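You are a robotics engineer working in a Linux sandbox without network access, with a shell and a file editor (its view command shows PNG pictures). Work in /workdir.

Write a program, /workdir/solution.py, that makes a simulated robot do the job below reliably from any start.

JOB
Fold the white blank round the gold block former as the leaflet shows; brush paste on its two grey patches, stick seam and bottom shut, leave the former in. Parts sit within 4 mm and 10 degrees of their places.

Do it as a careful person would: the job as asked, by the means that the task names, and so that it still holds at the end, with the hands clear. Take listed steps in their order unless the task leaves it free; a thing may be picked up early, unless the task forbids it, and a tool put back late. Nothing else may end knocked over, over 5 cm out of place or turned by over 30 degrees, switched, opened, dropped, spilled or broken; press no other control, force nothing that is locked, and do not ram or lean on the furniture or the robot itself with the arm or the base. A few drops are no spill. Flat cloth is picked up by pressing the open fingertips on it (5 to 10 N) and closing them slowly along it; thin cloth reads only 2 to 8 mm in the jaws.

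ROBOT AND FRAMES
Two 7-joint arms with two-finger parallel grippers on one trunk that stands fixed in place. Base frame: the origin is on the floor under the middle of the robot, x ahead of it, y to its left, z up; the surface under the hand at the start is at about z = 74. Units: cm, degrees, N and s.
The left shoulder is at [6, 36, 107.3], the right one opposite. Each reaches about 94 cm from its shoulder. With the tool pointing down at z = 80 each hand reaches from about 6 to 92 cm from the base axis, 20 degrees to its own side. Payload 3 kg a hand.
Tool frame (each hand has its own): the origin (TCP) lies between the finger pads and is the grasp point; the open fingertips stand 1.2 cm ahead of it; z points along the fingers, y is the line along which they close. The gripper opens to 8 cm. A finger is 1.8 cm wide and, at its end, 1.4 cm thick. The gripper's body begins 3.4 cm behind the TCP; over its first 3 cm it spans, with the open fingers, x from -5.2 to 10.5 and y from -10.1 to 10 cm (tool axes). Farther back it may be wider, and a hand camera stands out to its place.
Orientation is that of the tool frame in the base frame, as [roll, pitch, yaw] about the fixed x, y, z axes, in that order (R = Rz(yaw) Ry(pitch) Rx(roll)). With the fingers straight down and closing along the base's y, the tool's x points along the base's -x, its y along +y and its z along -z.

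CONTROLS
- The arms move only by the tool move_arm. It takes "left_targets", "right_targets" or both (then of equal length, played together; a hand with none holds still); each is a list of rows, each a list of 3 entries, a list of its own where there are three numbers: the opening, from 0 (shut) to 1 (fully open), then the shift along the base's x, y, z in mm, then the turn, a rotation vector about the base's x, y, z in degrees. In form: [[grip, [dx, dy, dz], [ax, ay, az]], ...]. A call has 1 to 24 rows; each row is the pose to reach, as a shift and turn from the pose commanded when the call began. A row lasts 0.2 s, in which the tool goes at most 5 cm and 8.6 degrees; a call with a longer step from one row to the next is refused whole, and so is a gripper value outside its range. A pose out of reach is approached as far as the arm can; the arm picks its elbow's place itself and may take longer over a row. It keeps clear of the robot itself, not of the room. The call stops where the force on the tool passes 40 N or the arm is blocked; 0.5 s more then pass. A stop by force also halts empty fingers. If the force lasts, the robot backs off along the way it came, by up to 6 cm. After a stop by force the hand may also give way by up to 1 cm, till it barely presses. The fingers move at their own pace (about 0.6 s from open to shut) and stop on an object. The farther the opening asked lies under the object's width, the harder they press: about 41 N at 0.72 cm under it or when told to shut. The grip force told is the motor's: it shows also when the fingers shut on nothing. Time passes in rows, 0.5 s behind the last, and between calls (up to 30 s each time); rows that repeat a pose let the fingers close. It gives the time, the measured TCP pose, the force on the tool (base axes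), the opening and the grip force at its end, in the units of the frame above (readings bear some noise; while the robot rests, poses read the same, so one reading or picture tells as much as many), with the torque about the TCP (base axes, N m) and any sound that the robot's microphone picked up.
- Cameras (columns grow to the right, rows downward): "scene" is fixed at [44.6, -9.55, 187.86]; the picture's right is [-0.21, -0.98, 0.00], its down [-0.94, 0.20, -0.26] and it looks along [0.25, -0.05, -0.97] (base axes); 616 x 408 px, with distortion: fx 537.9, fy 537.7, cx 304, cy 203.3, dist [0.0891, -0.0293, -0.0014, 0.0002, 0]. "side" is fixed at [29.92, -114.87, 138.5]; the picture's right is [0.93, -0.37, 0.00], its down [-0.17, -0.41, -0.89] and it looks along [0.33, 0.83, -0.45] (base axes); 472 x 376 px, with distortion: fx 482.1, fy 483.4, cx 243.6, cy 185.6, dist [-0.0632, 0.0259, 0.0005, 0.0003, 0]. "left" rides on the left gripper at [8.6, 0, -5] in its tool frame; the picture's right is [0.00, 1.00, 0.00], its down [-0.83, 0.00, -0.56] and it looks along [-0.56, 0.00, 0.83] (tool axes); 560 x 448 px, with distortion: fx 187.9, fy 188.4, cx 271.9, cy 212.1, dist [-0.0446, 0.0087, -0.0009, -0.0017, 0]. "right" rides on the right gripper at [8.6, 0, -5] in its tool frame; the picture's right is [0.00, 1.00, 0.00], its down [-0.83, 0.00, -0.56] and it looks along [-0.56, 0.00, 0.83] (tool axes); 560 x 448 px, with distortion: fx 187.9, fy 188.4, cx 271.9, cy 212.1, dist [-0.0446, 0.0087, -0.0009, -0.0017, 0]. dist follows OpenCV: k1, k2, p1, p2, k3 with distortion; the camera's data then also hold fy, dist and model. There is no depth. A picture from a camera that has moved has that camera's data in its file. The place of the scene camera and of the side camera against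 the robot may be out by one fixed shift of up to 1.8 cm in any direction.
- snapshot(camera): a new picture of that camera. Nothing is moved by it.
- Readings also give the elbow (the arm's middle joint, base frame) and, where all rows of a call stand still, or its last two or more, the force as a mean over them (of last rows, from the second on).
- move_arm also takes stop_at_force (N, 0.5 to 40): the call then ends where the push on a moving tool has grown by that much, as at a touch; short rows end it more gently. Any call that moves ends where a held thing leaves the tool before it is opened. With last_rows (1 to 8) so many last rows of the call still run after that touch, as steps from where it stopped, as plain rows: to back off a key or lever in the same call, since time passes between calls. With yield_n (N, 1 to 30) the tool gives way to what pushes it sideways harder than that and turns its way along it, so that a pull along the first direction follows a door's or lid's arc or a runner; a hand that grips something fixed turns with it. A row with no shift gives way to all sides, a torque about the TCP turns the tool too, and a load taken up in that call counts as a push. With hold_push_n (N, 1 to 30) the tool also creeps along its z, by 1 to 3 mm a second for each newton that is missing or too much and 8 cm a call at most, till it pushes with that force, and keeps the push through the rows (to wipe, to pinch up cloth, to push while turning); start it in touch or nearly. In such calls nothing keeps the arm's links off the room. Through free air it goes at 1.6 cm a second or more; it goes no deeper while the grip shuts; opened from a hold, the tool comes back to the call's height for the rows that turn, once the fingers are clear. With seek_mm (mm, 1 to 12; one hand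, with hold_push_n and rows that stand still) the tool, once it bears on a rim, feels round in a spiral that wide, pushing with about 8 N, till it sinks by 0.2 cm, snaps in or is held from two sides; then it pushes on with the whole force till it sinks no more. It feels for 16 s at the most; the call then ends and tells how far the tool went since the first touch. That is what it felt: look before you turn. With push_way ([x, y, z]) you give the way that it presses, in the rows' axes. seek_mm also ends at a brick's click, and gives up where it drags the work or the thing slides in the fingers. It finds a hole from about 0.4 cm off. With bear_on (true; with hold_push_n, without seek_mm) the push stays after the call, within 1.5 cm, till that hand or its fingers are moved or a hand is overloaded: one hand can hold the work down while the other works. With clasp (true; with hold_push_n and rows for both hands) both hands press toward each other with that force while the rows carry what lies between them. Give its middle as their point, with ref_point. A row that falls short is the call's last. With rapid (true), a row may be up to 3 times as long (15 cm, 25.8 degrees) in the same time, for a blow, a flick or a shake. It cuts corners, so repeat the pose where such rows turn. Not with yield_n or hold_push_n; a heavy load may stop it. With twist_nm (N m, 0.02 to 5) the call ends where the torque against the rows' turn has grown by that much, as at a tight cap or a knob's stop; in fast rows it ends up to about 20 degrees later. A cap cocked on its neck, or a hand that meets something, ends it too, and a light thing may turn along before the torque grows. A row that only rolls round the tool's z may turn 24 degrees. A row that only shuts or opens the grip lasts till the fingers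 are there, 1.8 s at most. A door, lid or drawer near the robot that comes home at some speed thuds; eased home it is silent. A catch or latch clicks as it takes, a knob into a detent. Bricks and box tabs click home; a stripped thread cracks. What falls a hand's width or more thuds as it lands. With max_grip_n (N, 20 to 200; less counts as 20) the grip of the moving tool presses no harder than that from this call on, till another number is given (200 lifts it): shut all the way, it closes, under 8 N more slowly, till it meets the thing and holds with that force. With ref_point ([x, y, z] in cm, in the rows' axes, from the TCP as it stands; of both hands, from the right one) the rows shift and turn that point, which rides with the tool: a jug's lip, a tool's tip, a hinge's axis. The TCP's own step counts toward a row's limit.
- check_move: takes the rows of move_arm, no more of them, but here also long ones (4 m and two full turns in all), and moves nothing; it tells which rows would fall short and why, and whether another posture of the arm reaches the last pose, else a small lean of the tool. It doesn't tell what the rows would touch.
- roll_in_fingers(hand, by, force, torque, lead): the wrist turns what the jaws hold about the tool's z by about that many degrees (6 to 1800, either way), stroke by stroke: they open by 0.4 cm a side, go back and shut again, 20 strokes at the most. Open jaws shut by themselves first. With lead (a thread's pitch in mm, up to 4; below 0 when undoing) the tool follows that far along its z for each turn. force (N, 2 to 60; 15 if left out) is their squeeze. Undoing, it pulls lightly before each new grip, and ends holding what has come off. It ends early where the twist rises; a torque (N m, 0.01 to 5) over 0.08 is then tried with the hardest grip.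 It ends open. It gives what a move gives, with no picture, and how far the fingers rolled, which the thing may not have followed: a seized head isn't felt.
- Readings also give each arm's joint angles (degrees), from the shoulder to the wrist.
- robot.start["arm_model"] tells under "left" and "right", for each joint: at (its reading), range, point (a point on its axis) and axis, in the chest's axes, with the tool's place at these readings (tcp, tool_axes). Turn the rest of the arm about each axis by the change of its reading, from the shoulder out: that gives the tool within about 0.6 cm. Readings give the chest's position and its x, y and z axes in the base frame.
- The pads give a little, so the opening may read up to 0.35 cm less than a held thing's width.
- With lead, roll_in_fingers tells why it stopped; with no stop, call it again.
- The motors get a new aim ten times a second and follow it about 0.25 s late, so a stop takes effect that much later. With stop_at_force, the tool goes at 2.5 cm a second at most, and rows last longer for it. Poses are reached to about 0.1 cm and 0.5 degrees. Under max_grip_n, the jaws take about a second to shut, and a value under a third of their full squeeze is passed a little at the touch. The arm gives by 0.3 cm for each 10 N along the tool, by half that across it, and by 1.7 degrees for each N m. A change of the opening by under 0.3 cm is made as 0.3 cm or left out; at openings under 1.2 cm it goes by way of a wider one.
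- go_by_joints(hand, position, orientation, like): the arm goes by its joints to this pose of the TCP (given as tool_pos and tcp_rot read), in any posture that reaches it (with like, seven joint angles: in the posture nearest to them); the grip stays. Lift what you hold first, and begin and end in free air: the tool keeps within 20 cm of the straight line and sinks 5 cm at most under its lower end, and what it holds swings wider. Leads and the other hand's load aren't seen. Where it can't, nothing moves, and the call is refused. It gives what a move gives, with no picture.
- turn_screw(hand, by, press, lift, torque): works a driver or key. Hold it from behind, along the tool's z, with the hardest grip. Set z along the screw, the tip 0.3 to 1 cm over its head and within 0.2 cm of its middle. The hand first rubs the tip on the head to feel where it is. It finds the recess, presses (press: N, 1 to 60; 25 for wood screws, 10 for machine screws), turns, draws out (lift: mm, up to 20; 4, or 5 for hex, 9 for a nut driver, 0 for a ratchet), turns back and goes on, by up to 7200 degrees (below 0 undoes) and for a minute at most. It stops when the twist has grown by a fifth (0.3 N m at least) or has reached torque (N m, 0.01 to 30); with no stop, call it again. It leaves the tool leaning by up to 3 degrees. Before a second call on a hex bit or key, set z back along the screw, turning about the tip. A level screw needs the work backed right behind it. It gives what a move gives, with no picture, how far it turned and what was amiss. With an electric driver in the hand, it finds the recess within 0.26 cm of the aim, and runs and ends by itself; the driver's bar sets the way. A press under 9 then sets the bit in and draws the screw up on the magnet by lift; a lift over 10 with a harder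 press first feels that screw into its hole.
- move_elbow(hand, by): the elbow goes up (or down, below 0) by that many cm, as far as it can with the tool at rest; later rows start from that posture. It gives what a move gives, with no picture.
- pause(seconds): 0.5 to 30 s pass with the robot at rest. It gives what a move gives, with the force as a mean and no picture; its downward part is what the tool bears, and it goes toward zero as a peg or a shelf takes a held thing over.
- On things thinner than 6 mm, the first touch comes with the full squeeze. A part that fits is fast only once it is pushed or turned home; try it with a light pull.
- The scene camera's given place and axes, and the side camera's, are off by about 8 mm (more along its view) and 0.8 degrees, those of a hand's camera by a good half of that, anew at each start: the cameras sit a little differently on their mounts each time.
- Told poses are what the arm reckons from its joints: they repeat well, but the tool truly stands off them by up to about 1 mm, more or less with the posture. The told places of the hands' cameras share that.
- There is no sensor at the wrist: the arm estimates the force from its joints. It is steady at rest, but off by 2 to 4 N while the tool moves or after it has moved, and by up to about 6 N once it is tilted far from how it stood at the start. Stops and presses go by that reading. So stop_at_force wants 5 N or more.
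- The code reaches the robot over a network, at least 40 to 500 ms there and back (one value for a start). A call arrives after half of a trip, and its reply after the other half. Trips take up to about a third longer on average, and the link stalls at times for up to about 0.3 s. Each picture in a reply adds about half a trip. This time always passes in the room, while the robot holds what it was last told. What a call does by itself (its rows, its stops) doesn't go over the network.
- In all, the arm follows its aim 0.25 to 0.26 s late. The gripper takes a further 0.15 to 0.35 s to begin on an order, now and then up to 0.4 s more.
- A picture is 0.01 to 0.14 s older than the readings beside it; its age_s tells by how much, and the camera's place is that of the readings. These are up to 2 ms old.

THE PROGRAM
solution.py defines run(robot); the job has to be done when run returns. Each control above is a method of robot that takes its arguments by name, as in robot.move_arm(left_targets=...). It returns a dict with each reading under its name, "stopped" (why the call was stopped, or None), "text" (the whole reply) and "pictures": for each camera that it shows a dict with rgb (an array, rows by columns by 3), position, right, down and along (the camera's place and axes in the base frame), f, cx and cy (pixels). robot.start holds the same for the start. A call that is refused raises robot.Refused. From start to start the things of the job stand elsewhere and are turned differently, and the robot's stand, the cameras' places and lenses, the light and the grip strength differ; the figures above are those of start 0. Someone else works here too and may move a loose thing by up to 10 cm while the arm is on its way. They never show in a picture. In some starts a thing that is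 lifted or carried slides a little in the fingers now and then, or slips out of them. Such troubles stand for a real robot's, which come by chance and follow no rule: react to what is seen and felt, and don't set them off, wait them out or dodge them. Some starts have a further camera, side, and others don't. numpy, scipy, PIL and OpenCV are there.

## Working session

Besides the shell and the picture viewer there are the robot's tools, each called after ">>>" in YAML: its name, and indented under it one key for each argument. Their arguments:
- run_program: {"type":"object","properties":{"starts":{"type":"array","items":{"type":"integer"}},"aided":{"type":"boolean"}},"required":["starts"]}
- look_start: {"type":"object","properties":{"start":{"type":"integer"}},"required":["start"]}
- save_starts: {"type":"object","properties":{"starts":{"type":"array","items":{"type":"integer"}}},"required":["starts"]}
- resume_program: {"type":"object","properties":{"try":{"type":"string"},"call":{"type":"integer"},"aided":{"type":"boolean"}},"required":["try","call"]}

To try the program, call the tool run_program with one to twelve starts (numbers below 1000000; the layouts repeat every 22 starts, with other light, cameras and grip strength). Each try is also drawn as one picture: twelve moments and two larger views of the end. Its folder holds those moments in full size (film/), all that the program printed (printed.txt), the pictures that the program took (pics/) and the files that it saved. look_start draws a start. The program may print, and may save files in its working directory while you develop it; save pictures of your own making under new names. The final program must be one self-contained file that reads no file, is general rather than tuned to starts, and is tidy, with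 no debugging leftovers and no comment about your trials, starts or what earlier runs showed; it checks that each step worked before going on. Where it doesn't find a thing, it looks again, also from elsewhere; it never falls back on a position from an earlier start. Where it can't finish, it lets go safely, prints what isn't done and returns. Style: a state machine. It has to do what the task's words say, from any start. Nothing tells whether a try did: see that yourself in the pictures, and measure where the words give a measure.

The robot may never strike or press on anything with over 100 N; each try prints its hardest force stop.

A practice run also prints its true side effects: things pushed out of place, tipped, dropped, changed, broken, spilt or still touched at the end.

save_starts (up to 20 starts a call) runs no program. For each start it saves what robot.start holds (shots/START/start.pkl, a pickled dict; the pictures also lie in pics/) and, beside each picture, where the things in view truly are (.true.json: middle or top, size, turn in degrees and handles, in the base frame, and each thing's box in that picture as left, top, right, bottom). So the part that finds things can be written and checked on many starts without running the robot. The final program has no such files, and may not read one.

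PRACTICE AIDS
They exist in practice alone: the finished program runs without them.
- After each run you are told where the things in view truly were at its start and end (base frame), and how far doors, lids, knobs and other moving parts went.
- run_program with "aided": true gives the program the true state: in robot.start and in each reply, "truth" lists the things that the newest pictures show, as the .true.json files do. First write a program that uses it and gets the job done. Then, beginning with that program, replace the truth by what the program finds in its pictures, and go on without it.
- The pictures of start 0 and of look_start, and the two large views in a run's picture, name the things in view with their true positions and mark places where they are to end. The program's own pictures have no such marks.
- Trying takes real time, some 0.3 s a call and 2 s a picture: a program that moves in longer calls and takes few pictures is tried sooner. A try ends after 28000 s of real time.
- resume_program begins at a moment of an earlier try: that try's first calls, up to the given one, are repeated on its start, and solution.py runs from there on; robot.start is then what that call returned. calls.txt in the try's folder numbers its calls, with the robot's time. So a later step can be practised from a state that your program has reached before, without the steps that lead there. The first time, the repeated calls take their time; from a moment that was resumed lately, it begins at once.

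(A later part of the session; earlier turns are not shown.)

```bash
cd /workdir; ls src dev; cat build.sh; wc -l src/*; cat src/a_geometry.py src/b_models.py
```

```text
dev:
base0.py
base1.py
base2.py
geo0.py
kin.py
lg.py
mont.py
old_solution.py
res.py
shape.py
shape2.py
sites.py
steps2.py
t1.py
t2.py
t3.py
t4.py
t5.py
t6.py
t7.py
t8.py
tl.py
util.py
vis.py

src:
a_geometry.py
b_models.py
c_vision.py
d_arms.py
e_layout.py
f_job.py
g_paste.py
h_fold.py
y_main.py
z_debug.py
cd /workdir; if [ "$1" = final ]; then cat src/[a-y]_*.py > solution.py; else cat src/[a-z]_*.py > solution.py; fi; python3 -m py_compile solution.py; rm -rf __pycache__
   86 src/a_geometry.py
   97 src/b_models.py
  263 src/c_vision.py
  152 src/d_arms.py
  189 src/e_layout.py
  235 src/f_job.py
   56 src/g_paste.py
  190 src/h_fold.py
    4 src/y_main.py
   61 src/z_debug.py
 1333 total
from collections import Counter

import cv2
import numpy as np
from scipy import ndimage
from scipy.spatial.transform import Rotation

# ---------------------------------------------------------------- geometry

TABLE = 74.0
HANDS = ('left', 'right')


def sind(a):
    return np.sin(np.radians(a))


def cosd(a):
    return np.cos(np.radians(a))


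def wrap(a):
    return (a + 180) % 360 - 180


def near(a, ref):
    """The angle equal to a, modulo a full turn, that lies nearest to ref."""
    return ref + wrap(a - ref)


def norm(v):
    return np.linalg.norm(v, axis=-1)


def rx(a):
    return np.array([[1, 0, 0], [0, cosd(a), -sind(a)], [0, sind(a), cosd(a)]])


def ry(a):
    return np.array([[cosd(a), 0, sind(a)], [0, 1, 0], [-sind(a), 0, cosd(a)]])


def rz(a):
    return np.array([[cosd(a), -sind(a), 0], [sind(a), cosd(a), 0], [0, 0, 1]])


def tool(az, tilt=0, roll=0):
    """Tool axes: camera toward azimuth az, fingers down but leaning to az by tilt, to az + 90 by roll."""
    return rz(az) @ ry(-tilt) @ rx(roll + 180)


def tool_angles(axes):
    """The inverse of tool."""
    az, pitch, roll = Rotation.from_matrix(axes @ rx(180)).as_euler('ZYX', degrees=True)
    return np.array([az, -pitch, roll])


class Frame:
    """A place on the table: origin and yaw."""

    def __init__(self, x, y, yaw):
        self.xy, self.yaw = np.array([x, y], float), yaw

    def __call__(self, points):
        return np.asarray(points, float) @ rz(self.yaw).T + np.r_[self.xy, TABLE]

    def local(self, points):
        return (np.asarray(points, float) - np.r_[self.xy, TABLE]) @ rz(self.yaw)

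    def moved(self, x, y, turn=0):
        return Frame(*self((x, y, 0))[:2], self.yaw + turn)

    def offset(self, other):
        """Where another frame lies in this one: x, y, turn."""
        return np.r_[self.local(other((0, 0, 0)))[:2], wrap(other.yaw - self.yaw)]

    def pose(self, point, az, tilt=0, at=(0, 0, 0), bank=0):
        """The hand pose [x, y, z, az, tilt, roll] that puts the tool's point `at` on a point of this frame.

        bank turns the hand about the frame's x.
        """
        axes = rz(self.yaw) @ rx(bank) @ tool(az, tilt)
        return np.r_[self(point) - axes @ at, tool_angles(axes)]


BASE = Frame(0, 0, 0)


# ---------------------------------------------------------------- models of the things
#
# A model is a list of (kind, corners) with flat, convex faces. The blank's frame has its origin in
# the middle of the back panel's bottom crease, x toward the front panel and y toward the open end.
# The former's frame lies under its middle, y toward the red band.

WOOD, PLAIN, PAPER, GOLD, BLUE, MARK = range(6)
HALF, LENGTH, HEIGHT = 5.0, 16.25, 5.66
HOME, FORMER_HALF, BRIDGE = 10.3, 10.0, 2.6
CREASES = ('right', 'front', 'left', 'seam', 'right_tuck', 'left_tuck', 'inner', 'outer')
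PATCHES = ('seam', 'bottom')
OPEN = np.array([3.6, 8.1, 11, 22, 24, 24, 21.5, 25.5])


def rectangle(x0, x1, y0, y1, z=0.0):
    return np.array([[x0, y0, z], [x1, y0, z], [x1, y1, z], [x0, y1, z]], float)


def prism(kind, side, top, foot):
    low = top * [1, 1, 0] + [0, 0, foot]
    return [(kind, top)] + [(side, np.array([top[i - 1], top[i], low[i], low[i - 1]])) for i in range(len(top))]


def disc(radius, z, n=16):
    a = np.arange(n) * 360 / n
    return np.c_[radius * cosd(a), radius * sind(a), np.full(n, z)]


def panel_axes(angles):
    """Origin and axes of the back, right side, front, left side and seam flap."""
    back = (np.array([0, 0, 0.04]), np.eye(3))
    chain = [back]
    for sign, width, a, b in ((1, 5.63, *angles[:2]), (-1, 5.49, *angles[2:4])):
        origin, axes = back[0] + [sign * HALF, 0, 0], ry(-sign * a)
        chain += [(origin, axes), (origin + axes @ [sign * width, 0, 0], ry(-sign * (a + b)))]
    return chain


def flap_axes(panel, x, y, angle):
    return panel[0] + panel[1] @ [x, y, 0], panel[1] @ rx(-angle)


def on(part, points):
    return part[0] + np.asarray(points, float) @ part[1].T


def blank_model(angles=OPEN):
    back, right, front, left, seam = panel_axes(angles)
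    faces = [(PAPER, on(back, rectangle(-HALF, HALF, 0, LENGTH))),
             (PAPER, on(right, rectangle(0, 5.63, 0.26, LENGTH))),
             (PAPER, on(front, rectangle(0, 9.88, 0.13, LENGTH))),
             (PAPER, on(left, rectangle(-5.49, 0, 0.26, LENGTH))),
             (PAPER, on(seam, [[0, 0.5, 0], [0, LENGTH, 0], [-2.78, LENGTH, 0], [-2.78, 1.5, 0]])),
             (MARK, on(front, rectangle(7.6, 9.38, 1.75, 15.3, 0.02)))]
    flaps = ((right, 2.81, 0.26, 2.65, 1.15, 3.36), (left, -2.75, 0.26, 2.65, 1.15, 3.36),
             (front, 4.95, 0.13, 4.95, 2.4, 3.97), (back, 0, 0, 5, 2.4, 4.18))
    for (panel, x, y, foot, tip, length), angle in zip(flaps, angles[4:]):
        flap = flap_axes(panel, x, y, angle)
        faces.append((PAPER, on(flap, [[-foot, 0, 0], [foot, 0, 0], [tip, -length, 0], [-tip, -length, 0]])))
    return faces + [(MARK, on(flap, rectangle(-1.95, 1.95, -3.67, -2.15, 0.02)))]


BAND = rectangle(-4.9, 4.9, 7.28, 8.58, 5.31)


def former_model(_=None):
    marks = (rectangle(1.28, 4.05, -3.22, 3.22, 5.31), rectangle(-4.05, -1.28, -3.22, 3.22, 5.31), BAND)
    return prism(GOLD, PLAIN, rectangle(-4.9, 4.9, -FORMER_HALF, FORMER_HALF, 5.3), 0) + [(MARK, m) for m in marks]


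def pot_model(_=None):
    return (prism(PLAIN, PLAIN, disc(2.7, 5, 8), 0) + prism(BLUE, BLUE, disc(2.2, 6.6), 6.2)
            + prism(PLAIN, PLAIN, disc(0.9, 12.4, 8), 6.6))


class Thing:
    """A model with what is known of it: x, y, yaw and the angles of its creases."""

    def __init__(self, name, model, kind, angles=()):
        self.name, self.model, self.kind = name, model, kind
        self.state = np.r_[0.0, 0.0, 0.0, angles]
        self.angles = np.array(angles, float)

    @property
    def frame(self):
        return Frame(*self.state[:3])

    def put(self, frame):
        self.state[:3] = *frame.xy, frame.yaw

    def faces(self):
        return [(kind, self.frame(corners)) for kind, corners in self.model(self.state[3:])]

    def corners(self, state):
        return Frame(*state[:3])(np.vstack([corners for _, corners in self.model(state[3:])]))
```

```bash
cd /workdir; cat src/c_vision.py src/d_arms.py
```

```text
# ---------------------------------------------------------------- vision

# The mix of red, green and blue that grows on stepping onto each kind from a lower one.
TELL = np.array([[0, 0, 0], [0, 0, 0], [0, 0, 1], [0, 1, -1], [-1, 0, 1], [0, -1, 0]], float)
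CELL = 0.5
GRID_X, GRID_Y = np.meshgrid(np.arange(20, 115, CELL), np.arange(-75, 55, CELL), indexing='ij')


def cell(xy):
    """Index into the table grid."""
    index = np.rint((np.asarray(xy)[..., :2] - [GRID_X[0, 0], GRID_Y[0, 0]]) / CELL).astype(int)
    return tuple(np.moveaxis(np.clip(index, 0, np.array(GRID_X.shape) - 1), -1, 0))


def cast(faces, origin, rays):
    """Kind of the first face that each ray meets, and how many ray lengths away it is."""
    kinds, depths = np.full(len(rays), WOOD), np.full(len(rays), np.inf)
    for kind, corners in faces:
        normal = np.cross(corners[1] - corners[0], corners[2] - corners[1])
        depth = (corners[0] - origin) @ normal / (rays @ normal + 1e-12)
        inward = np.cross(normal, np.roll(corners, -1, 0) - corners)
        inside = ((origin + depth[:, None] * rays) @ inward.T >= (corners * inward).sum(1)).all(1)
        hit = inside & (depth > 0) & (depth < depths)
        kinds[hit], depths[hit] = kind, depth[hit]
    return kinds, depths


class Eye:
    """What is known of a hand camera: its colour gains and how it sits off its told place."""

    def __init__(self):
        self.gains = None
        self.mount = np.zeros(6)
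        self.calibrated = False


class View:
    """One picture of a hand camera, sorted into kinds by colour."""

    def __init__(self, picture, eye):
        self.eye = eye
        self.position = np.array(picture['position'], float)
        self.axes = np.array([picture[k] for k in ('right', 'down', 'along')], float)
        self.focal = np.array([picture['f'], picture.get('fy', picture['f'])])
        self.centre = np.array([picture['cx'], picture['cy']])
        self.dist = picture.get('dist', [0] * 5)
        self.rgb = picture['rgb'].astype(np.float32)
        self.last_row = self.centre[1] + 0.24 * self.focal[1]
        if eye.gains is None:
            eye.gains = self.balance()
        self.rgb = np.minimum(self.rgb * eye.gains, 255 * eye.gains.min()).astype(np.float32)
        self.light = 128 * (self.rgb / 128) ** 2.2
        r, g, b = np.moveaxis(np.log(cv2.GaussianBlur(self.rgb, (0, 0), 0.8) + 2), -1, 0)
        u, v = r - g, g - b
        self.masks = {WOOD: (u > 0.14) & (u < 0.8) & (u - v > 0.02) & (g < np.log(150)),
                      PAPER: (abs(u) < 0.16) & (abs(v) < 0.2) & (g > np.log(105)),
                      GOLD: (v - u > 0.29) & (u < 0.33) & (u > -0.1),
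                      BLUE: b - r > 0.35}

    def balance(self):
        """Gains that give the table top its own colour."""
        pixels = self.rgb[:int(self.last_row):3, ::3].reshape(-1, 3) + 2
        u, v = np.log(pixels[:, 0] / pixels[:, 1]), np.log(pixels[:, 1] / pixels[:, 2])
        wood = (u > 0.2) & (u > v)
        if wood.mean() < 0.05:
            return np.ones(3)
        return np.exp([0.42 - np.median(u[wood]), 0, np.median(v[wood]) - 0.23])

    def local(self, points, mount=None):
        mount = self.eye.mount if mount is None else mount
        p = (points - self.position) @ self.axes.T - mount[:3]
        return p + np.cross(np.radians(mount[3:]), p)

    @property
    def origin(self):
        return self.position + self.eye.mount[:3] @ self.axes

    def project(self, points, mount=None):
        p = self.local(points, mount)
        x, y = np.moveaxis(p[..., :2] / np.maximum(p[..., 2:], 1e-3), -1, 0)
        k1, k2, p1, p2, k3 = self.dist
        r2 = x * x + y * y
        radial = 1 + r2 * (k1 + r2 * (k2 + r2 * k3))
        bent = np.stack([x * radial + 2 * p1 * x * y + p2 * (r2 + 2 * x * x),
                         y * radial + 2 * p2 * x * y + p1 * (r2 + 2 * y * y)], -1)
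        return np.where(r2[..., None] < 6, bent * self.focal + self.centre, -1e3)

    def shows(self, pixels):
        """Whether pixels lie in the picture and clear of the hand's own fingers."""
        return ((pixels > 3) & (pixels < [self.rgb.shape[1] - 4, self.last_row])).all(-1)

    def sample(self, image, pixels):
        flat = pixels.astype(np.float32).reshape(len(pixels), -1, 2)
        values = cv2.remap(image.astype(np.float32), flat, None, cv2.INTER_LINEAR, borderMode=cv2.BORDER_REPLICATE)
        return values.reshape(pixels.shape[:-1] + image.shape[2:])

    def share(self, kind, points):
        """How far each point looks like a kind, 0 to 1; NaN where it is out of view."""
        pixels = self.project(points)
        return np.where(self.shows(pixels), self.sample(self.masks[kind], pixels), np.nan)

    def plan(self, kind, height=0.0):
        """The same over the table grid, at a height above the table."""
        return self.share(kind, np.dstack([GRID_X, GRID_Y, np.full(GRID_X.shape, TABLE + height)]))

    def edges(self, thing, others, reach):
        """Look for a thing's edges within `reach` cm of where they are expected.

        Gives the edge points as mixes of the model's corners, their normals in the picture, the
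        offsets along these at which edges were met, and which points had one.
        """
        own = thing.faces()
        corners = np.vstack([c for _, c in own])
        mixes, ways, first = [], [], 0
        for _, face in own:
            for i in range(len(face)):
                a, b = first + i, first + (i + 1) % len(face)
                n = int(np.ceil(norm(corners[b] - corners[a]) / 0.8))
                t = (np.arange(n) + 0.5) / n
                mix = np.zeros((n, len(corners)))
                mix[:, a], mix[:, b] = 1 - t, t
                mixes.append(mix)
                ways.append(np.tile(corners[b] - corners[a], (n, 1)))
            first += len(face)
        mix, way = np.vstack(mixes), np.vstack(ways)
        points = mix @ corners
        rays = points - self.origin
        across = np.cross(rays, way)
        across *= (1.5 * norm(rays) / self.focal[0] / (norm(across) + 1e-9))[:, None]
        faces = own + [f for other in others for f in other.faces()]
        ahead, behind = (cast(faces, self.origin, rays + s * across)[0] for s in (1, -1))
        kind = np.maximum(ahead, behind)
        just = [cast(faces, self.origin, rays + s * 0.02 * across) for s in (1, -1)]
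        pixels = self.project(points)
        keep = ((ahead != behind) & (kind > PLAIN) & (just[0][0] == ahead) & (just[1][0] == behind)
                & (np.minimum(just[0][1], just[1][1]) > 0.997) & self.shows(pixels))
        if not keep.any():
            return mix[keep], np.zeros((0, 2)), np.zeros(0), np.zeros(0, bool)
        mix, points, pixels, kind = mix[keep], points[keep], pixels[keep], kind[keep]
        along = self.project(points + 0.001 * way[keep]) - pixels
        along /= norm(along)[:, None] + 1e-12
        normal = along[:, ::-1] * [1, -1]
        onto = self.project(points + across[keep] * np.sign(ahead - behind)[keep, None]) - pixels
        normal *= np.sign((normal * onto).sum(1))[:, None]
        span = max(2.5, reach * self.focal[0] / np.median(norm(rays)))
        t = np.arange(-np.ceil(span) - 1, np.ceil(span) + 1.1, 0.5)
        line = pixels[:, None] + t[:, None] * normal[:, None]
        colours = np.mean([self.sample(self.light, line + s * along[:, None]) for s in (-1, 0, 1)], 0)
        profile = ndimage.gaussian_filter1d((colours * TELL[kind][:, None]).sum(-1), 1.5, order=1) * 2
        best = 2 + np.argmax((profile * np.exp(-0.5 * (t / span) ** 2))[:, 2:-2], 1)
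        a, b, c = (profile[np.arange(len(best)), best + i] for i in (-1, 0, 1))
        shift = t[best] + 0.5 * np.clip(0.5 * (a - c) / np.minimum(a - 2 * b + c, -1e-6), -1, 1)
        return mix, normal, (pixels * normal).sum(1) + shift, b > 4


def fit(thing, views, others=(), reaches=(0.8, 0.4, 0.2), calibrate=False):
    """Lay a thing's model on its edges in the views; with calibrate, their camera's mount too.

    Gives, for each view, the share of the expected edge points that were met, and their number.
    """
    eye, n = views[0].eye, len(thing.state)
    expected = np.r_[thing.state[:3], thing.angles, np.zeros(6)]
    spread = np.r_[5, 5, 20, np.full(n - 3, 1.5), 0.3, 0.3, 0.6, [0.3] * 3]
    free = n + 6 * calibrate
    for reach in reaches:
        found = [view.edges(thing, others, reach) for view in views]
        met = np.concatenate([f[3] for f in found])

        def misses(p):
            corners, mount = thing.corners(p[:n]), p[n:] if calibrate else None
            return np.concatenate([(view.project(mix @ corners, mount) * normal).sum(1) - offset
                                   for view, (mix, normal, offset, _) in zip(views, found)])

        p = np.r_[thing.state, eye.mount]
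        miss = misses(p)
        slope = np.array([misses(p + 0.01 * d) - miss for d in np.eye(n + 6)[:free]]).T / 0.01
        step = np.zeros(free)
        for scale in np.geomspace(0.6 + 5 * reach, 0.5 + reach, 6):
            weight = met / (1 + ((miss + slope @ step) / scale) ** 2) / scale ** 2
            step = -np.linalg.solve(slope.T * weight @ slope + np.diag(spread[:free] ** -2.0),
                                    slope.T * weight @ miss + ((p - expected) / spread ** 2)[:free])
        p[:free] += step
        thing.state, eye.mount = p[:n], p[n:]
    close = abs(miss + slope @ step) < (1.0 if calibrate or eye.calibrated else 1.5)
    good = np.split(met & close, np.cumsum([len(f[3]) for f in found])[:-1])
    return np.array([g.sum() / max(len(g), 1) for g in good]), np.array([len(g) for g in good])


def mean_share(shares):
    """The mean over views of shares that may be out of view."""
    shares = np.array(shares)
    return (np.nansum(shares, 0) + 0.03) / (np.isfinite(shares).sum(0) + 0.1)


def candidates(thing, views, count=4):
    """The places on the table that look most like a thing: rows of x, y, yaw."""
    faces = thing.model(thing.angles)
    r = int(max(norm(corners[:, :2]).max() for _, corners in faces) / CELL) + 5
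    x, y = np.mgrid[-r:r + 1, -r:r + 1] * CELL
    above = np.array([0, 0, 1e4])
    kinds, depths = cast(faces, above, np.c_[x.ravel(), y.ravel(), np.zeros(x.size)] - above)
    top = kinds.reshape(x.shape) == thing.kind
    gap, nearest = ndimage.distance_transform_edt(~top, return_indices=True)
    ring = (gap > 0) & (gap < 3.5)
    heights = ((1 - depths) * above[2]).reshape(x.shape)[tuple(nearest)]
    yaws = [0] if thing.kind == BLUE else np.arange(0, 360, 6)
    turns = [cv2.getRotationMatrix2D((r, r), float(yaw), 1) for yaw in yaws]
    scores = 0
    for level in np.unique(heights[top] // 1):
        layer = heights // 1 == level
        plan = mean_share([view.plan(thing.kind, heights[layer & top].mean()) for view in views]).astype(np.float32)
        template = (layer * (top / top.sum() - ring / ring.sum())).astype(np.float32)
        scores = scores + np.array([cv2.filter2D(plan, -1, cv2.warpAffine(template, m, x.shape)) for m in turns])
    peaks = np.argwhere(scores == ndimage.maximum_filter(scores, 9, mode='wrap'))
    peaks = peaks[np.argsort(-scores[tuple(peaks.T)])[:count]]
    return [(GRID_X[i, j], GRID_Y[i, j], yaws[k]) for k, i, j in peaks]


def search(thing, views, others=()):
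    """Find a thing anywhere in the views. Gives the share of its edges that were met."""
    best, best_state = 0, thing.state.copy()
    for place in candidates(thing, views):
        thing.state = np.r_[place, thing.angles]
        for view in views:
            (share,), (number,) = fit(thing, [view], others, (2, 1.2, 0.6, 0.3))
            score = share * number / (number + 4)
            if score > best:
                best, best_state = score, thing.state.copy()
    thing.state = best_state
    if thing.kind == GOLD:
        band = np.c_[np.linspace(-4, 4, 9), np.tile(BAND.mean(0)[1:], (9, 1))]
        gold = [np.mean(mean_share([view.share(GOLD, thing.frame(band * [1, s, 1])) for view in views]))
                for s in (1, -1)]
        if gold[0] > gold[1]:
            thing.put(thing.frame.moved(0, 0, 180))
    return best


def crease_angle(blank, view, creases):
    """The angle that the given creases must share for the blank's outline to be the one in a view."""
    seen = np.where(view.masks[WOOD] | view.masks[GOLD], -1, 1)

    def agreement(angle):
        angles = blank.state[3:].copy()
        angles[[CREASES.index(name) for name in creases]] = angle
        drawn = np.zeros(seen.shape, np.uint8)
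        for _, corners in blank.model(angles):
            cv2.fillConvexPoly(drawn, np.rint(view.project(blank.frame(corners))).astype(np.int32), 1)
        return (drawn * seen).sum()
    return max(range(90, 9, -4), key=agreement)


def paste_cover(blank, view, patch):
    """The share of a grey patch's length that shows the paste, which is as light as the paper."""
    corners = [c for kind, c in blank.faces() if kind == MARK][PATCHES.index(patch)]
    across, along = sorted((corners[1] - corners[0], corners[3] - corners[0]), key=norm)
    line = corners.mean(0) + np.linspace(-0.4, 0.4, 25)[:, None] * along
    grey = view.rgb[..., 0]
    inside = view.sample(grey, view.project(line[:, None] + np.linspace(-0.25, 0.25, 7)[:, None] * across))
    beside = view.sample(grey, view.project(line[:, None] + np.array([[-0.7], [0.7]]) * across))
    return np.mean(inside.max(1) > 0.88 * np.median(beside.max(1)))


# ---------------------------------------------------------------- arms
#
# A hand pose is [x, y, z, az, tilt, roll]; openings are in cm.

SHOULDER = {'left': np.array([6, 36, 107.3]), 'right': np.array([6, -36, 107.3])}
PARK = {'left': (32, 46, 106, 180, 0, 0), 'right': (32, -42, 106, 180, 0, 0)}
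OTHER = {'left': 'right', 'right': 'left'}
OUTWARD = {'left': 1, 'right': -1}
WRIST_RANGE = 158


class Setback(Exception):
    """A step did not go as planned."""


def bearing(hand, point):
    dx, dy = np.asarray(point)[:2] - SHOULDER[hand][:2]
    return np.degrees(np.arctan2(dy, dx))


def mid_azimuth(hand, point):
    """The hand's azimuth at a point with its wrist in the middle of its range."""
    return bearing(hand, point) + 180 - 45 * OUTWARD[hand]


def spare_reach(hand, pose):
    """How much farther the arm could comfortably stretch at a pose."""
    axis = tool(*pose[3:])[:, 2]
    wrist = pose[:3] - 20.7 * axis - SHOULDER[hand]
    return 70.5 - np.hypot(wrist @ axis, norm(wrist - (wrist @ axis) * axis) - 8.8)


def reachable(hand, pose):
    return spare_reach(hand, pose) > 0 and abs(wrap(pose[3] - mid_azimuth(hand, pose))) < WRIST_RANGE


def within_reach(hand, pose):
    """The pose, drawn back toward the shoulder as far as needed."""
    pose = np.array(pose, float)
    while spare_reach(hand, pose) < 2:
        pose[:2] -= cosd(bearing(hand, pose)), sind(bearing(hand, pose))
    return pose


def turn_between(a, b):
    return Rotation.from_matrix(tool(*b[3:]) @ tool(*a[3:]).T).as_rotvec(degrees=True)


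class Arms:
    """Moves the hands to absolute poses and keeps the newest readings."""

    def __init__(self, robot):
        self.robot, self.reply = robot, robot.start
        self.pose = {h: np.array([0, 0, 0, mid_azimuth(h, self.reply[h + '_tool_pos']), 0, 0]) for h in HANDS}
        self.opening = {h: min(8.0, self.width(h)) for h in HANDS}
        for hand in HANDS:
            self.sync(hand)

    def width(self, hand):
        return self.reply[hand + '_width']

    def force(self, hand):
        return np.array(self.reply[hand + '_wrist_force'])

    def measured(self, hand):
        axes = Rotation.from_euler('xyz', self.reply[hand + '_tcp_rot'], degrees=True).as_matrix()
        az, tilt, roll = tool_angles(axes)
        return np.r_[self.reply[hand + '_tool_pos'], near(az, self.pose[hand][3]), tilt, roll]

    def sync(self, hand):
        self.pose[hand] = self.measured(hand)

    def rows(self, hand, goals, step=4.5, opening=None):
        """Cut a path through poses (or points) into rows of at most `step` cm and 8 degrees."""
        rows, pose = [], self.pose[hand]
        opening = self.opening[hand] if opening is None else opening
        for goal in goals:
            goal = np.r_[goal, pose[len(goal):]]
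            middle = mid_azimuth(hand, goal) + OUTWARD[hand] * max(goal[4], 0) / 2
            goal[3] = near(goal[3], pose[3] if abs(wrap(goal[3] - pose[3])) < 15 else middle)
            way = goal - pose
            turn = np.hypot(abs(way[3]) + abs(way[5]), way[4])
            n = max(1, int(np.ceil(max(norm(way[:3]) / step, turn / 8) - 1e-6)))
            rows += [(pose + way * i / n, opening) for i in range(1, n + 1)]
            pose = goal
        return rows

    def play(self, plan, **options):
        """Play rows for one hand or both. Tells whether a stop at a touch, if asked for, ended them."""
        total, done = max(map(len, plan.values())), 0
        plan = {hand: rows + rows[-1:] * (total - len(rows)) for hand, rows in plan.items()}
        while done < total:
            n = min(24, total - done)
            while any(abs(pose - self.pose[hand])[3:].sum() > 150
                      for hand, rows in plan.items() for pose, _ in rows[done:done + n]):
                n -= 1
            targets = {hand + '_targets': [[opening / 8, ((pose - self.pose[hand])[:3] * 10).tolist(),
                                            turn_between(self.pose[hand], pose).tolist()]
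                                           for pose, opening in rows[done:done + n]]
                       for hand, rows in plan.items()}
            self.reply = self.robot.move_arm(**targets, **options)
            done += n
            for hand, rows in plan.items():
                self.pose[hand], self.opening[hand] = rows[done - 1]
            short = any(norm((self.measured(h) - self.pose[h])[:3]) > 1.5
                        or norm(turn_between(self.measured(h), self.pose[h])) > 6 for h in plan)
            if self.reply['stopped'] or short:
                for hand in plan:
                    self.sync(hand)
                if self.reply['stopped'] and 'stop_at_force' in options:
                    return True
                raise Setback('the move ended early: ' + (self.reply['stopped'] or 'it fell short'))
        return False

    def move(self, hand, *goals, step=4.5, opening=None, **options):
        return self.play({hand: self.rows(hand, goals, step, opening)}, **options)

    def move_both(self, goals, opening=None):
        self.play({hand: self.rows(hand, [goal], opening=opening) for hand, goal in goals.items()})

    def settle(self, hand, *goals, step=4.5, opening=None):
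        """Move through free air, and take out what the arm is off by at the end."""
        self.move(hand, *goals, step=step, opening=opening)
        goal, measured = self.pose[hand], self.measured(hand)
        if norm((measured - goal)[:3]) > 0.07 or norm(turn_between(measured, goal)) > 0.4:
            self.sync(hand)
            self.move(hand, goal, goal)

    def shift(self, hand, by, step=3.0, **options):
        return self.move(hand, self.pose[hand][:3] + by, step=step, **options)

    def rise(self, hand, height, step=3.0):
        """Go straight up to a height above the table, unless higher already."""
        if self.pose[hand][2] < TABLE + height - 0.1:
            self.shift(hand, (0, 0, TABLE + height - self.pose[hand][2]), step)

    def grip(self, hand, opening):
        self.move(hand, *[self.pose[hand]] * 4, opening=opening)

    def touch(self, hand, by, force=7):
        """Creep along a shift until the hand meets something. Tells whether it did."""
        return self.shift(hand, by, 0.12, stop_at_force=force)

    def wait(self, seconds):
        self.reply = self.robot.pause(seconds=seconds)

    def park(self, hand):
        if norm((self.pose[hand] - PARK[hand])[:3]) > 1:
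            self.rise(hand, 22)
            self.move(hand, PARK[hand])
```

```bash
cd /workdir; cat src/e_layout.py src/f_job.py
```

```text
# ---------------------------------------------------------------- room on the table

GRASP = 4.65
SEAT = HOME + 0.15
CENTROID = np.array([3.8, 7, 0])
FOLD_YAW = 90
WALL_HAND, FRONT_HAND = 'right', 'left'
SIDE = {WALL_HAND: -1, FRONT_HAND: 1}
# The fingertips' edges on the camera's side and on the other, in tool axes.
UPPER, LOWER = np.array([0.9, 0, 1.2]), np.array([-0.9, 0, 1.2])


def outline(corners, spacing=1.5):
    return np.vstack([np.linspace(a, b, int(norm(b - a) / spacing) + 1, endpoint=False)
                      for a, b in zip(corners, np.roll(corners, -1, 0))])


def hull(faces):
    points = np.vstack([corners for _, corners in faces])
    return points[cv2.convexHull(points[:, :2].astype(np.float32), returnPoints=False).ravel()]


def depth_inside(mask):
    return (ndimage.distance_transform_edt(mask) - ndimage.distance_transform_edt(~mask)) * CELL


def covered(corners):
    """The cells of the table grid under a convex outline."""
    mask = np.zeros(GRID_X.shape, np.uint8)
    cv2.fillConvexPoly(mask, np.array(cell(corners)[::-1], np.int32).T.copy(), 1)
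    return mask > 0


def shadow(thing, view):
    """The cells that a thing hides from a view."""
    rays = thing.corners(thing.state) - view.origin
    return covered(hull([(WOOD, view.origin + rays * (TABLE - view.origin[2]) / rays[:, 2:])]))


BLANK_RIM = outline(hull(blank_model()))
FORMER_RIM = outline(hull(former_model()))
LOADED_RIM = np.vstack([BLANK_RIM, FORMER_RIM + [0, HOME, 0]])
BACK_RIM = outline(rectangle(-HALF, HALF, 0, LENGTH))
HANDS_AREA = np.mgrid[-22:27:15j, -14:17:10j, 0:1].reshape(3, -1).T
WRISTS_AREA = np.mgrid[-18:18:13j, -21:-14:4j, 0:1].reshape(3, -1).T


def holding(frame, side, lift=0.0):
    """The pose that holds a former standing at a frame; side says which end the camera is over."""
    return frame.pose((0, 0, GRASP + lift), 90 * side)


def finger(frame, hand, point, tilt=45, az=0, at=UPPER, edge=0.0, bank=0):
    """The pose that puts a fingertip on a point of the blank's frame, each hand from its own side.

    az turns the hand to come from the bag's bottom; edge is how far the touching point lies
    from the tool's middle, along the jaws' line toward the open end.
    """
    if hand == WALL_HAND:
        return frame.pose(point, az, tilt, at + [0, -edge, 0], bank)
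    return frame.pose(point, 180 - az, tilt, at + [0, edge, 0], bank)


def tucking(frame, hand, x, y, z=3.1, tilt=55):
    """The pose that brings one finger of the open hand to the tuck on its side."""
    return finger(frame, hand, (SIDE[hand] * x, y, z), tilt, 42, edge=5.35)


def sides(hand, *frames):
    """The ways in which a hand can hold a former at all of these frames."""
    return [side for side in (1, -1) if all(reachable(hand, holding(frame, side)) for frame in frames)]


def between(a, b, n):
    """n frames on the straight way from frame a to frame b, turning about the blank's centroid."""
    start, end = a(CENTROID)[:2], b(CENTROID)[:2]
    return [about(start + (end - start) * t, a.yaw + (b.yaw - a.yaw) * t) for t in np.arange(1, n + 1) / n]


def about(centroid, yaw):
    return Frame(*(centroid - (rz(yaw) @ CENTROID)[:2]), yaw)


def crowding(clearances, wanted):
    return np.sum(np.maximum(0, wanted - np.asarray(clearances)) ** 2)


class Layout:
    """Where the table is bare, not counting the blank and the former, and what follows from that."""

    def __init__(self, views, blank, former, pot):
        self.blank, self.former, self.pot = blank, former, pot
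        bare, taken, hidden = (np.zeros(GRID_X.shape, bool) for _ in range(3))
        for view in views:
            behind = ndimage.binary_dilation(shadow(blank, view) | shadow(former, view), iterations=4)
            wood = view.plan(WOOD)
            bare |= wood > 0.5 if view.eye.calibrated else ndimage.binary_erosion(wood > 0.5, iterations=3)
            taken |= (wood <= 0.5) & ~behind
            hidden |= behind
        bare |= hidden & ~taken
        bare = ndimage.binary_opening(ndimage.binary_closing(bare, iterations=2), iterations=3)
        pieces, _ = ndimage.label(bare)
        bare = pieces == pieces[cell(blank.frame(CENTROID))]
        bare &= ~covered(pot.frame(disc(3, 0)))
        before_edge = (np.cumsum(bare, 0) == 0) & bare.any(0)
        self.table, self.room = depth_inside(bare), depth_inside(bare | before_edge)
        spots = [Frame(x, y, FOLD_YAW) for x in range(48, 63) for y in range(-14, 11)]
        self.site = min(spots, key=self.site_cost)

    def clearance(self, frame, rim, things=()):
        """How far a rim at a frame stays from whatever is on the table, the given things included."""
        points = frame(rim)
        gaps = [self.room[cell(points)].min()]
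        for thing in things:
            edge = hull(thing.faces())[:, :2].astype(np.float32)
            gaps += [-cv2.pointPolygonTest(edge, (float(x), float(y)), True) for x, y, _ in points]
        return min(gaps)

    def support(self, frame, rim):
        return self.table[cell(frame(rim))].min()

    def site_cost(self, site):
        """The hands need room on three sides, and the arm on the pot's side some more."""
        beside_pot = -site.local(self.pot.frame((0, 0, 0)))[0]
        gaps = self.clearance(site, HANDS_AREA), self.clearance(site, WRISTS_AREA)
        margins = [spare_reach(hand, tucking(site, hand, 4, -1)) for hand in HANDS] + [self.support(site, BACK_RIM)]
        return (crowding(gaps, 3) + 4 * crowding(margins, 2) + 0.5 * crowding(beside_pot, 34)
                + 0.3 * norm(site.xy - (56, -1)))

    def at_site(self, frame):
        return abs(wrap(frame.yaw - FOLD_YAW)) < 5 and norm(frame.xy - self.site.xy) < 2

    def loadable(self, frame, margin=0.0):
        """Whether the right hand can set the former on a blank that lies at a frame."""
        seat = frame.moved(0, HOME)
        return (spare_reach('right', holding(seat, 1)) > margin
                and self.clearance(seat, FORMER_RIM[FORMER_RIM[:, 1] > 5]) > 1.2 + margin)

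    def blank_shift(self):
        """The easiest slide that makes the blank loadable."""
        frame = self.blank.frame
        shifts = [r * np.array([cosd(a), sind(a)]) for r in range(3, 19, 2) for a in range(0, 360, 15)]

        def cost(shift):
            way = [Frame(*(frame.xy + shift * t), frame.yaw) for t in (0.25, 0.5, 0.75, 1)]
            gaps = [self.clearance(f, BLANK_RIM, [self.former]) for f in way]
            return norm(shift) + 4 * crowding(gaps, 2) + 500 * (not self.loadable(way[-1], 2))
        return min(shifts, key=cost)

    def former_spot(self, cost, turns=(0,)):
        """The cheapest place for the former, clear of the rest, from which it can go on."""
        frame = self.former.frame
        spots = [Frame(x, y, frame.yaw + turn) for x in range(38, 80, 3) for y in range(-25, 25, 3) for turn in turns]
        best, best_cost = None, 400
        for spot, least in sorted(((s, norm(frame.offset(s) * [1, 1, 0.1])) for s in spots), key=lambda pair: pair[1]):
            if least < best_cost:
                total = least + cost(spot) + 4 * crowding(
                    [self.clearance(spot, FORMER_RIM, [self.blank]), self.support(spot, FORMER_RIM) + 2], 3)
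                if total < best_cost:
                    best, best_cost = spot, total
        if best is None:
            raise Setback('there is no room for the former')
        return best

    def drag_way(self, side):
        """Cost and frames of the best way to the site for the blank under the held former.

        It slides to a roomy place, turns there as far as the wrist allows and slides on.
        """
        start = self.blank.frame
        first, last = (holding(f.moved(0, HOME), side) for f in (start, self.site))
        az = near(first[3], mid_azimuth('right', first))
        limits = mid_azimuth('right', last) + np.array([-1, 1]) * (WRIST_RANGE - 6) - az
        needed = wrap(FOLD_YAW - start.yaw)
        turn, left_over = min(((np.clip(t, *limits), abs(t - np.clip(t, *limits)))
                               for t in (needed, needed - 360 * np.sign(needed))), key=lambda pair: pair[1])
        end = about(self.site(CENTROID)[:2], start.yaw + turn)
        options = []
        for pivot in self.site(CENTROID)[:2] + np.mgrid[-3:16:3, -15:10:3].reshape(2, -1).T:
            before, after = about(pivot, start.yaw), about(pivot, end.yaw)
            lengths = norm(before.xy - start.xy), norm(end.xy - after.xy)
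            way = (between(start, before, int(lengths[0] / 2) + 1) + between(before, after, int(abs(turn) / 6) + 1)
                   + between(after, end, int(lengths[1] / 2) + 1))
            gaps = [min(self.clearance(f, LOADED_RIM), self.support(f, BACK_RIM) + 3) for f in way]
            options.append((crowding(gaps, 4) + 0.3 * sum(lengths), way))
        cost, way = min(options, key=lambda option: option[0])
        return cost + 0.05 * abs(turn) + 20 * (left_over > 3), way


# ---------------------------------------------------------------- the job

BRUSH_GRIP, BRUSH_LENGTH, HANDLE = 10.0, 8.8, 1.73
BRUSH_HOLDS = ((95, -15), (110, -20), (125, -25))
STROKES = {'seam': ((19, 2.6, 1.9), (19, 14.6, 1.9), 0.6), 'bottom': ((-1.2, -2.7, 1.1), (1.2, -2.7, 1.1), 0.3)}
SURVEYS = ((48, 14, -22), (54, 8, -28), (42, 24, -14))


def arc(centre, a0, a1, r0, r1, step=5):
    n = int(np.ceil(abs(a1 - a0) / step)) + 1
    return [(centre[0] + r * cosd(a), centre[1] + r * sind(a))
            for a, r in zip(np.linspace(a0, a1, n), np.linspace(r0, r1, n))]


class Job:
    """The state machine: each state is a method that returns the next state."""

    def __init__(self, robot):
        self.robot, self.arms = robot, Arms(robot)
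        self.eyes = {hand: Eye() for hand in HANDS}
        self.blank = Thing('blank', blank_model, PAPER, OPEN)
        self.former = Thing('former', former_model, GOLD)
        self.pot = Thing('paste pot', pot_model, BLUE)
        self.layout = None
        self.bare = list(PATCHES)
        self.dipping = None
        self.former_end = None
        self.visits = Counter()

    def run(self, state=None):
        state = state or self.survey
        while state:
            self.visits[state.__name__] += 1
            if self.visits[state.__name__] > 8:
                print('Not done:', state.__name__)
                return
            state = self.enter(state)

    def enter(self, state):
        try:
            return state()
        except Setback as setback:
            print(f'{state.__name__}: {setback}')
            if state.__name__ in ('survey', 'choose', 'slide_blank', 'slide_former', 'relay', 'seat'):
                for hand in HANDS:
                    self.arms.grip(hand, 3.6)
                    self.arms.rise(hand, 24)
                return self.survey
            return None

    # ------------------------------------------------------------ looking

    def look(self, hand):
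        return View(self.robot.snapshot(camera=hand)['pictures'][hand], self.eyes[hand])

    def others(self, thing):
        return [t for t in (self.blank, self.former) if t is not thing]

    def locate(self, thing, view, good=0.8):
        """Find a thing in a view, near where it is expected or else anywhere. Gives how far it is off."""
        before = thing.frame
        (share,), (number,) = fit(thing, [view], self.others(thing), (1.5, 0.8, 0.4, 0.2))
        if share < good or number < 8:
            if search(thing, [view], self.others(thing)) < good - 0.15:
                thing.put(before)
                raise Setback(f'the {thing.name} is not to be seen')
            fit(thing, [view], self.others(thing))
        return norm(before.offset(thing.frame) * [1, 1, 0.15 * (thing is not self.pot)])

    def calibrate(self, hand):
        """See the blank from three sides, which tells how the camera sits on the hand."""
        views, thing = [], self.blank
        hover = within_reach(hand, (*thing.frame(CENTROID)[:2], TABLE + 27, 0, 0, 0))
        self.arms.park(OTHER[hand])
        for turn in (0, -85, 85):
            self.arms.move(hand, np.r_[hover[:3], 180 + bearing(hand, hover) / 2 + turn, 0, 0])
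            views.append(self.look(hand))
        eye = self.eyes[hand]
        for _ in range(2):
            shares, _ = fit(thing, views, self.others(thing), (2, 1.2, 0.6, 0.3, 0.2), calibrate=True)
            eye.calibrated = shares.min() > 0.8
            if eye.calibrated:
                return views
            eye.mount = np.zeros(6)
            search(thing, views, self.others(thing))
        raise Setback(f'the views of the {thing.name} do not agree')

    def survey(self):
        """Find the three things and map the bare table."""
        x, left, right = SURVEYS[(self.visits['survey'] - 1) % len(SURVEYS)]
        views = []
        for tilt in (5, -15):
            self.arms.move_both({'left': (x, left, 107, 180, tilt, 0), 'right': (x, right, 107, 180, tilt, 0)}, 8)
            views += [self.look(hand) for hand in HANDS]
        for thing, others in ((self.former, []), (self.blank, [self.former]), (self.pot, [])):
            if search(thing, views[2:], others) < 0.6:
                raise Setback(f'the {thing.name} is not to be seen')
        self.calibrate('left')
        close = self.calibrate('right')
        for thing in (self.former, self.pot):
            fit(thing, [views[3]] + close, self.others(thing), (2, 1, 0.5, 0.3))
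        self.layout = Layout(views + close, self.blank, self.former, self.pot)
        return self.choose

    # ------------------------------------------------------------ the former onto the blank

    def choose(self):
        """Decide what brings the blank, with the former on it, nearer to where it is folded."""
        blank, former = self.blank.frame, self.former.frame
        x, y, turn = blank.moved(0, SEAT).offset(former)
        slack = 1 + 0.3 * max(0, self.visits['seat'] - 2)
        if self.layout.at_site(blank) and abs(x) < 0.14 * slack and abs(y) < 0.25 * slack and abs(turn) < 0.8 * slack:
            return self.take_brush
        if not self.layout.loadable(blank):
            return self.slide_blank
        if sides('right', former, blank.moved(0, HOME)):
            return self.seat
        if sides('left', former) or sides('right', former):
            return self.relay
        return self.slide_former

    def slide(self, hand, point, shift):
        """Press the shut fingertips on a point and draw it along the table."""
        arms = self.arms
        arms.park(OTHER[hand])
        poses = [np.r_[point - tool(bearing(hand, point), tilt) @ (0, 0, 1.2), bearing(hand, point), tilt, 0]
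                 for tilt in range(0, 41, 5)]
        pose = next((p for p in poses if spare_reach(hand, p) > 1), poses[-1])
        arms.rise(hand, 22)
        arms.move(hand, within_reach(hand, pose + [0, 0, 16, 0, 0, 0]), opening=0)
        arms.settle(hand, pose + [0, 0, 1.2, 0, 0, 0], step=2.5)
        if not arms.touch(hand, (0, 0, -1.6)):
            raise Setback('nothing lies under the fingers')
        arms.shift(hand, (0, 0, -0.25))
        arms.shift(hand, np.r_[shift, 0], step=1)
        arms.rise(hand, 24)

    def slide_blank(self):
        shift = self.layout.blank_shift()
        frame = self.blank.frame
        self.slide('right', frame(CENTROID), 1.1 * shift)
        self.blank.put(Frame(*(frame.xy + shift), frame.yaw))
        self.arms.move('right', within_reach('right', np.r_[self.blank.frame(CENTROID)[:2], TABLE + 26, 260, 0, 0]), opening=8)
        self.locate(self.blank, self.look('right'))
        return self.choose

    def slide_former(self):
        frame = self.former.frame
        hand = max(HANDS, key=lambda h: spare_reach(h, holding(frame, 1)))
        spot = self.layout.former_spot(lambda s: 500 * (max(spare_reach(h, holding(s, 1)) for h in HANDS) < 3))
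        self.slide(hand, frame((0, 0, 5.3)), spot.xy - frame.xy)
        self.former.put(spot)
        self.arms.move(hand, within_reach(hand, np.r_[spot.xy, TABLE + 24, self.arms.pose[hand][3], 0, 0]), opening=8)
        self.locate(self.former, self.look(hand))
        return self.choose

    def grasp_former(self, hand, side):
        """Take the former by the bridge between its pockets. Gives False if it was found elsewhere."""
        arms = self.arms
        arms.rise(hand, 18)
        arms.move(hand, within_reach(hand, holding(self.former.frame, side, 14)), opening=3.7)
        if self.locate(self.former, self.look(hand)) > 2.5:
            raise Setback('the former is not where it was')
        frame = self.former.frame
        arms.settle(hand, holding(frame, side, 6), holding(frame, side, 2.6), step=2.5)
        if arms.move(hand, holding(frame, side), step=0.5, stop_at_force=9):
            raise Setback('the fingers missed the pockets')
        arms.grip(hand, 0)
        self.check_hold(hand, BRIDGE, 'former')

    def check_hold(self, hand, width, name):
        if not width - 0.5 < self.arms.width(hand) < width + 0.2:
            raise Setback(f'the {name} is not in the fingers')

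    def carry_former(self, hand, side, target):
        """Lift the held former and set it down at a frame."""
        arms = self.arms
        lift = 1 if norm(self.former.frame.offset(target) * [1, 1, 0.2]) < 4 else 7
        arms.shift(hand, (0, 0, lift), step=1.5)
        arms.move(hand, holding(target, side, lift), step=3)
        self.check_hold(hand, BRIDGE, 'former')
        arms.settle(hand, holding(target, side, 0.7), step=1.5)
        if not arms.touch(hand, (0, 0, -1.3)):
            raise Setback('the former met nothing to stand on')
        self.former.put(target)

    def release_former(self, hand):
        self.arms.grip(hand, 3.7)
        self.arms.shift(hand, (0, 0, 2.5), step=1)
        self.arms.rise(hand, 24)

    def relay(self):
        """Set the former down where the right hand can take it on to the blank."""
        hand = 'left' if sides('left', self.former.frame) else 'right'
        self.arms.park(OTHER[hand])
        frame, seat = self.former.frame, self.blank.frame.moved(0, HOME)

        def cost(spot):
            onward = all(sides('right', spot.moved(0, 0, t), seat) for t in (-4, 4))
            return 500 * (not (onward and sides(hand, frame, spot) and spare_reach('right', holding(spot, 1)) > 2))
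        spot = self.layout.former_spot(cost, (0, -30, 30, -60, 60))
        side = min(sides(hand, frame, spot), key=lambda s: abs(wrap(frame.yaw + 90 * s - mid_azimuth(hand, frame.xy))))
        self.grasp_former(hand, side)
        self.carry_former(hand, side, spot)
        self.release_former(hand)
        self.locate(self.former, self.look(hand))
        return self.choose

    def seat(self):
        """Put the former on the back panel and, still holding it, draw the blank to the site."""
        arms, hand, blank = self.arms, 'right', self.blank.frame
        arms.park('left')
        options = sides(hand, self.former.frame, blank.moved(0, HOME))
        if self.layout.at_site(blank):
            way, seat = [], blank.moved(0, SEAT)
            side = min(options, key=lambda s: abs(near(blank.yaw + 90 * s, mid_azimuth(hand, seat.xy)) - arms.pose[hand][3]))
        else:
            (_, way), side = min(((self.layout.drag_way(s), s) for s in options), key=lambda pair: pair[0][0])
            seat = blank.moved(0, HOME)
        self.grasp_former(hand, side)
        self.carry_former(hand, side, seat)
        if way:
            level = arms.pose[hand][2] - TABLE - GRASP
            arms.shift(hand, (0, 0, -0.15))
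            arms.move(hand, *[holding(f.moved(0, HOME), side, level - 0.15) for f in way])
            arms.shift(hand, (0, 0, 0.15))
            self.blank.put(way[-1])
            self.former.put(way[-1].moved(0, HOME))
        self.release_former(hand)
        view = self.look(hand)
        self.locate(self.former, view)
        self.locate(self.blank, view)
        return self.choose
```

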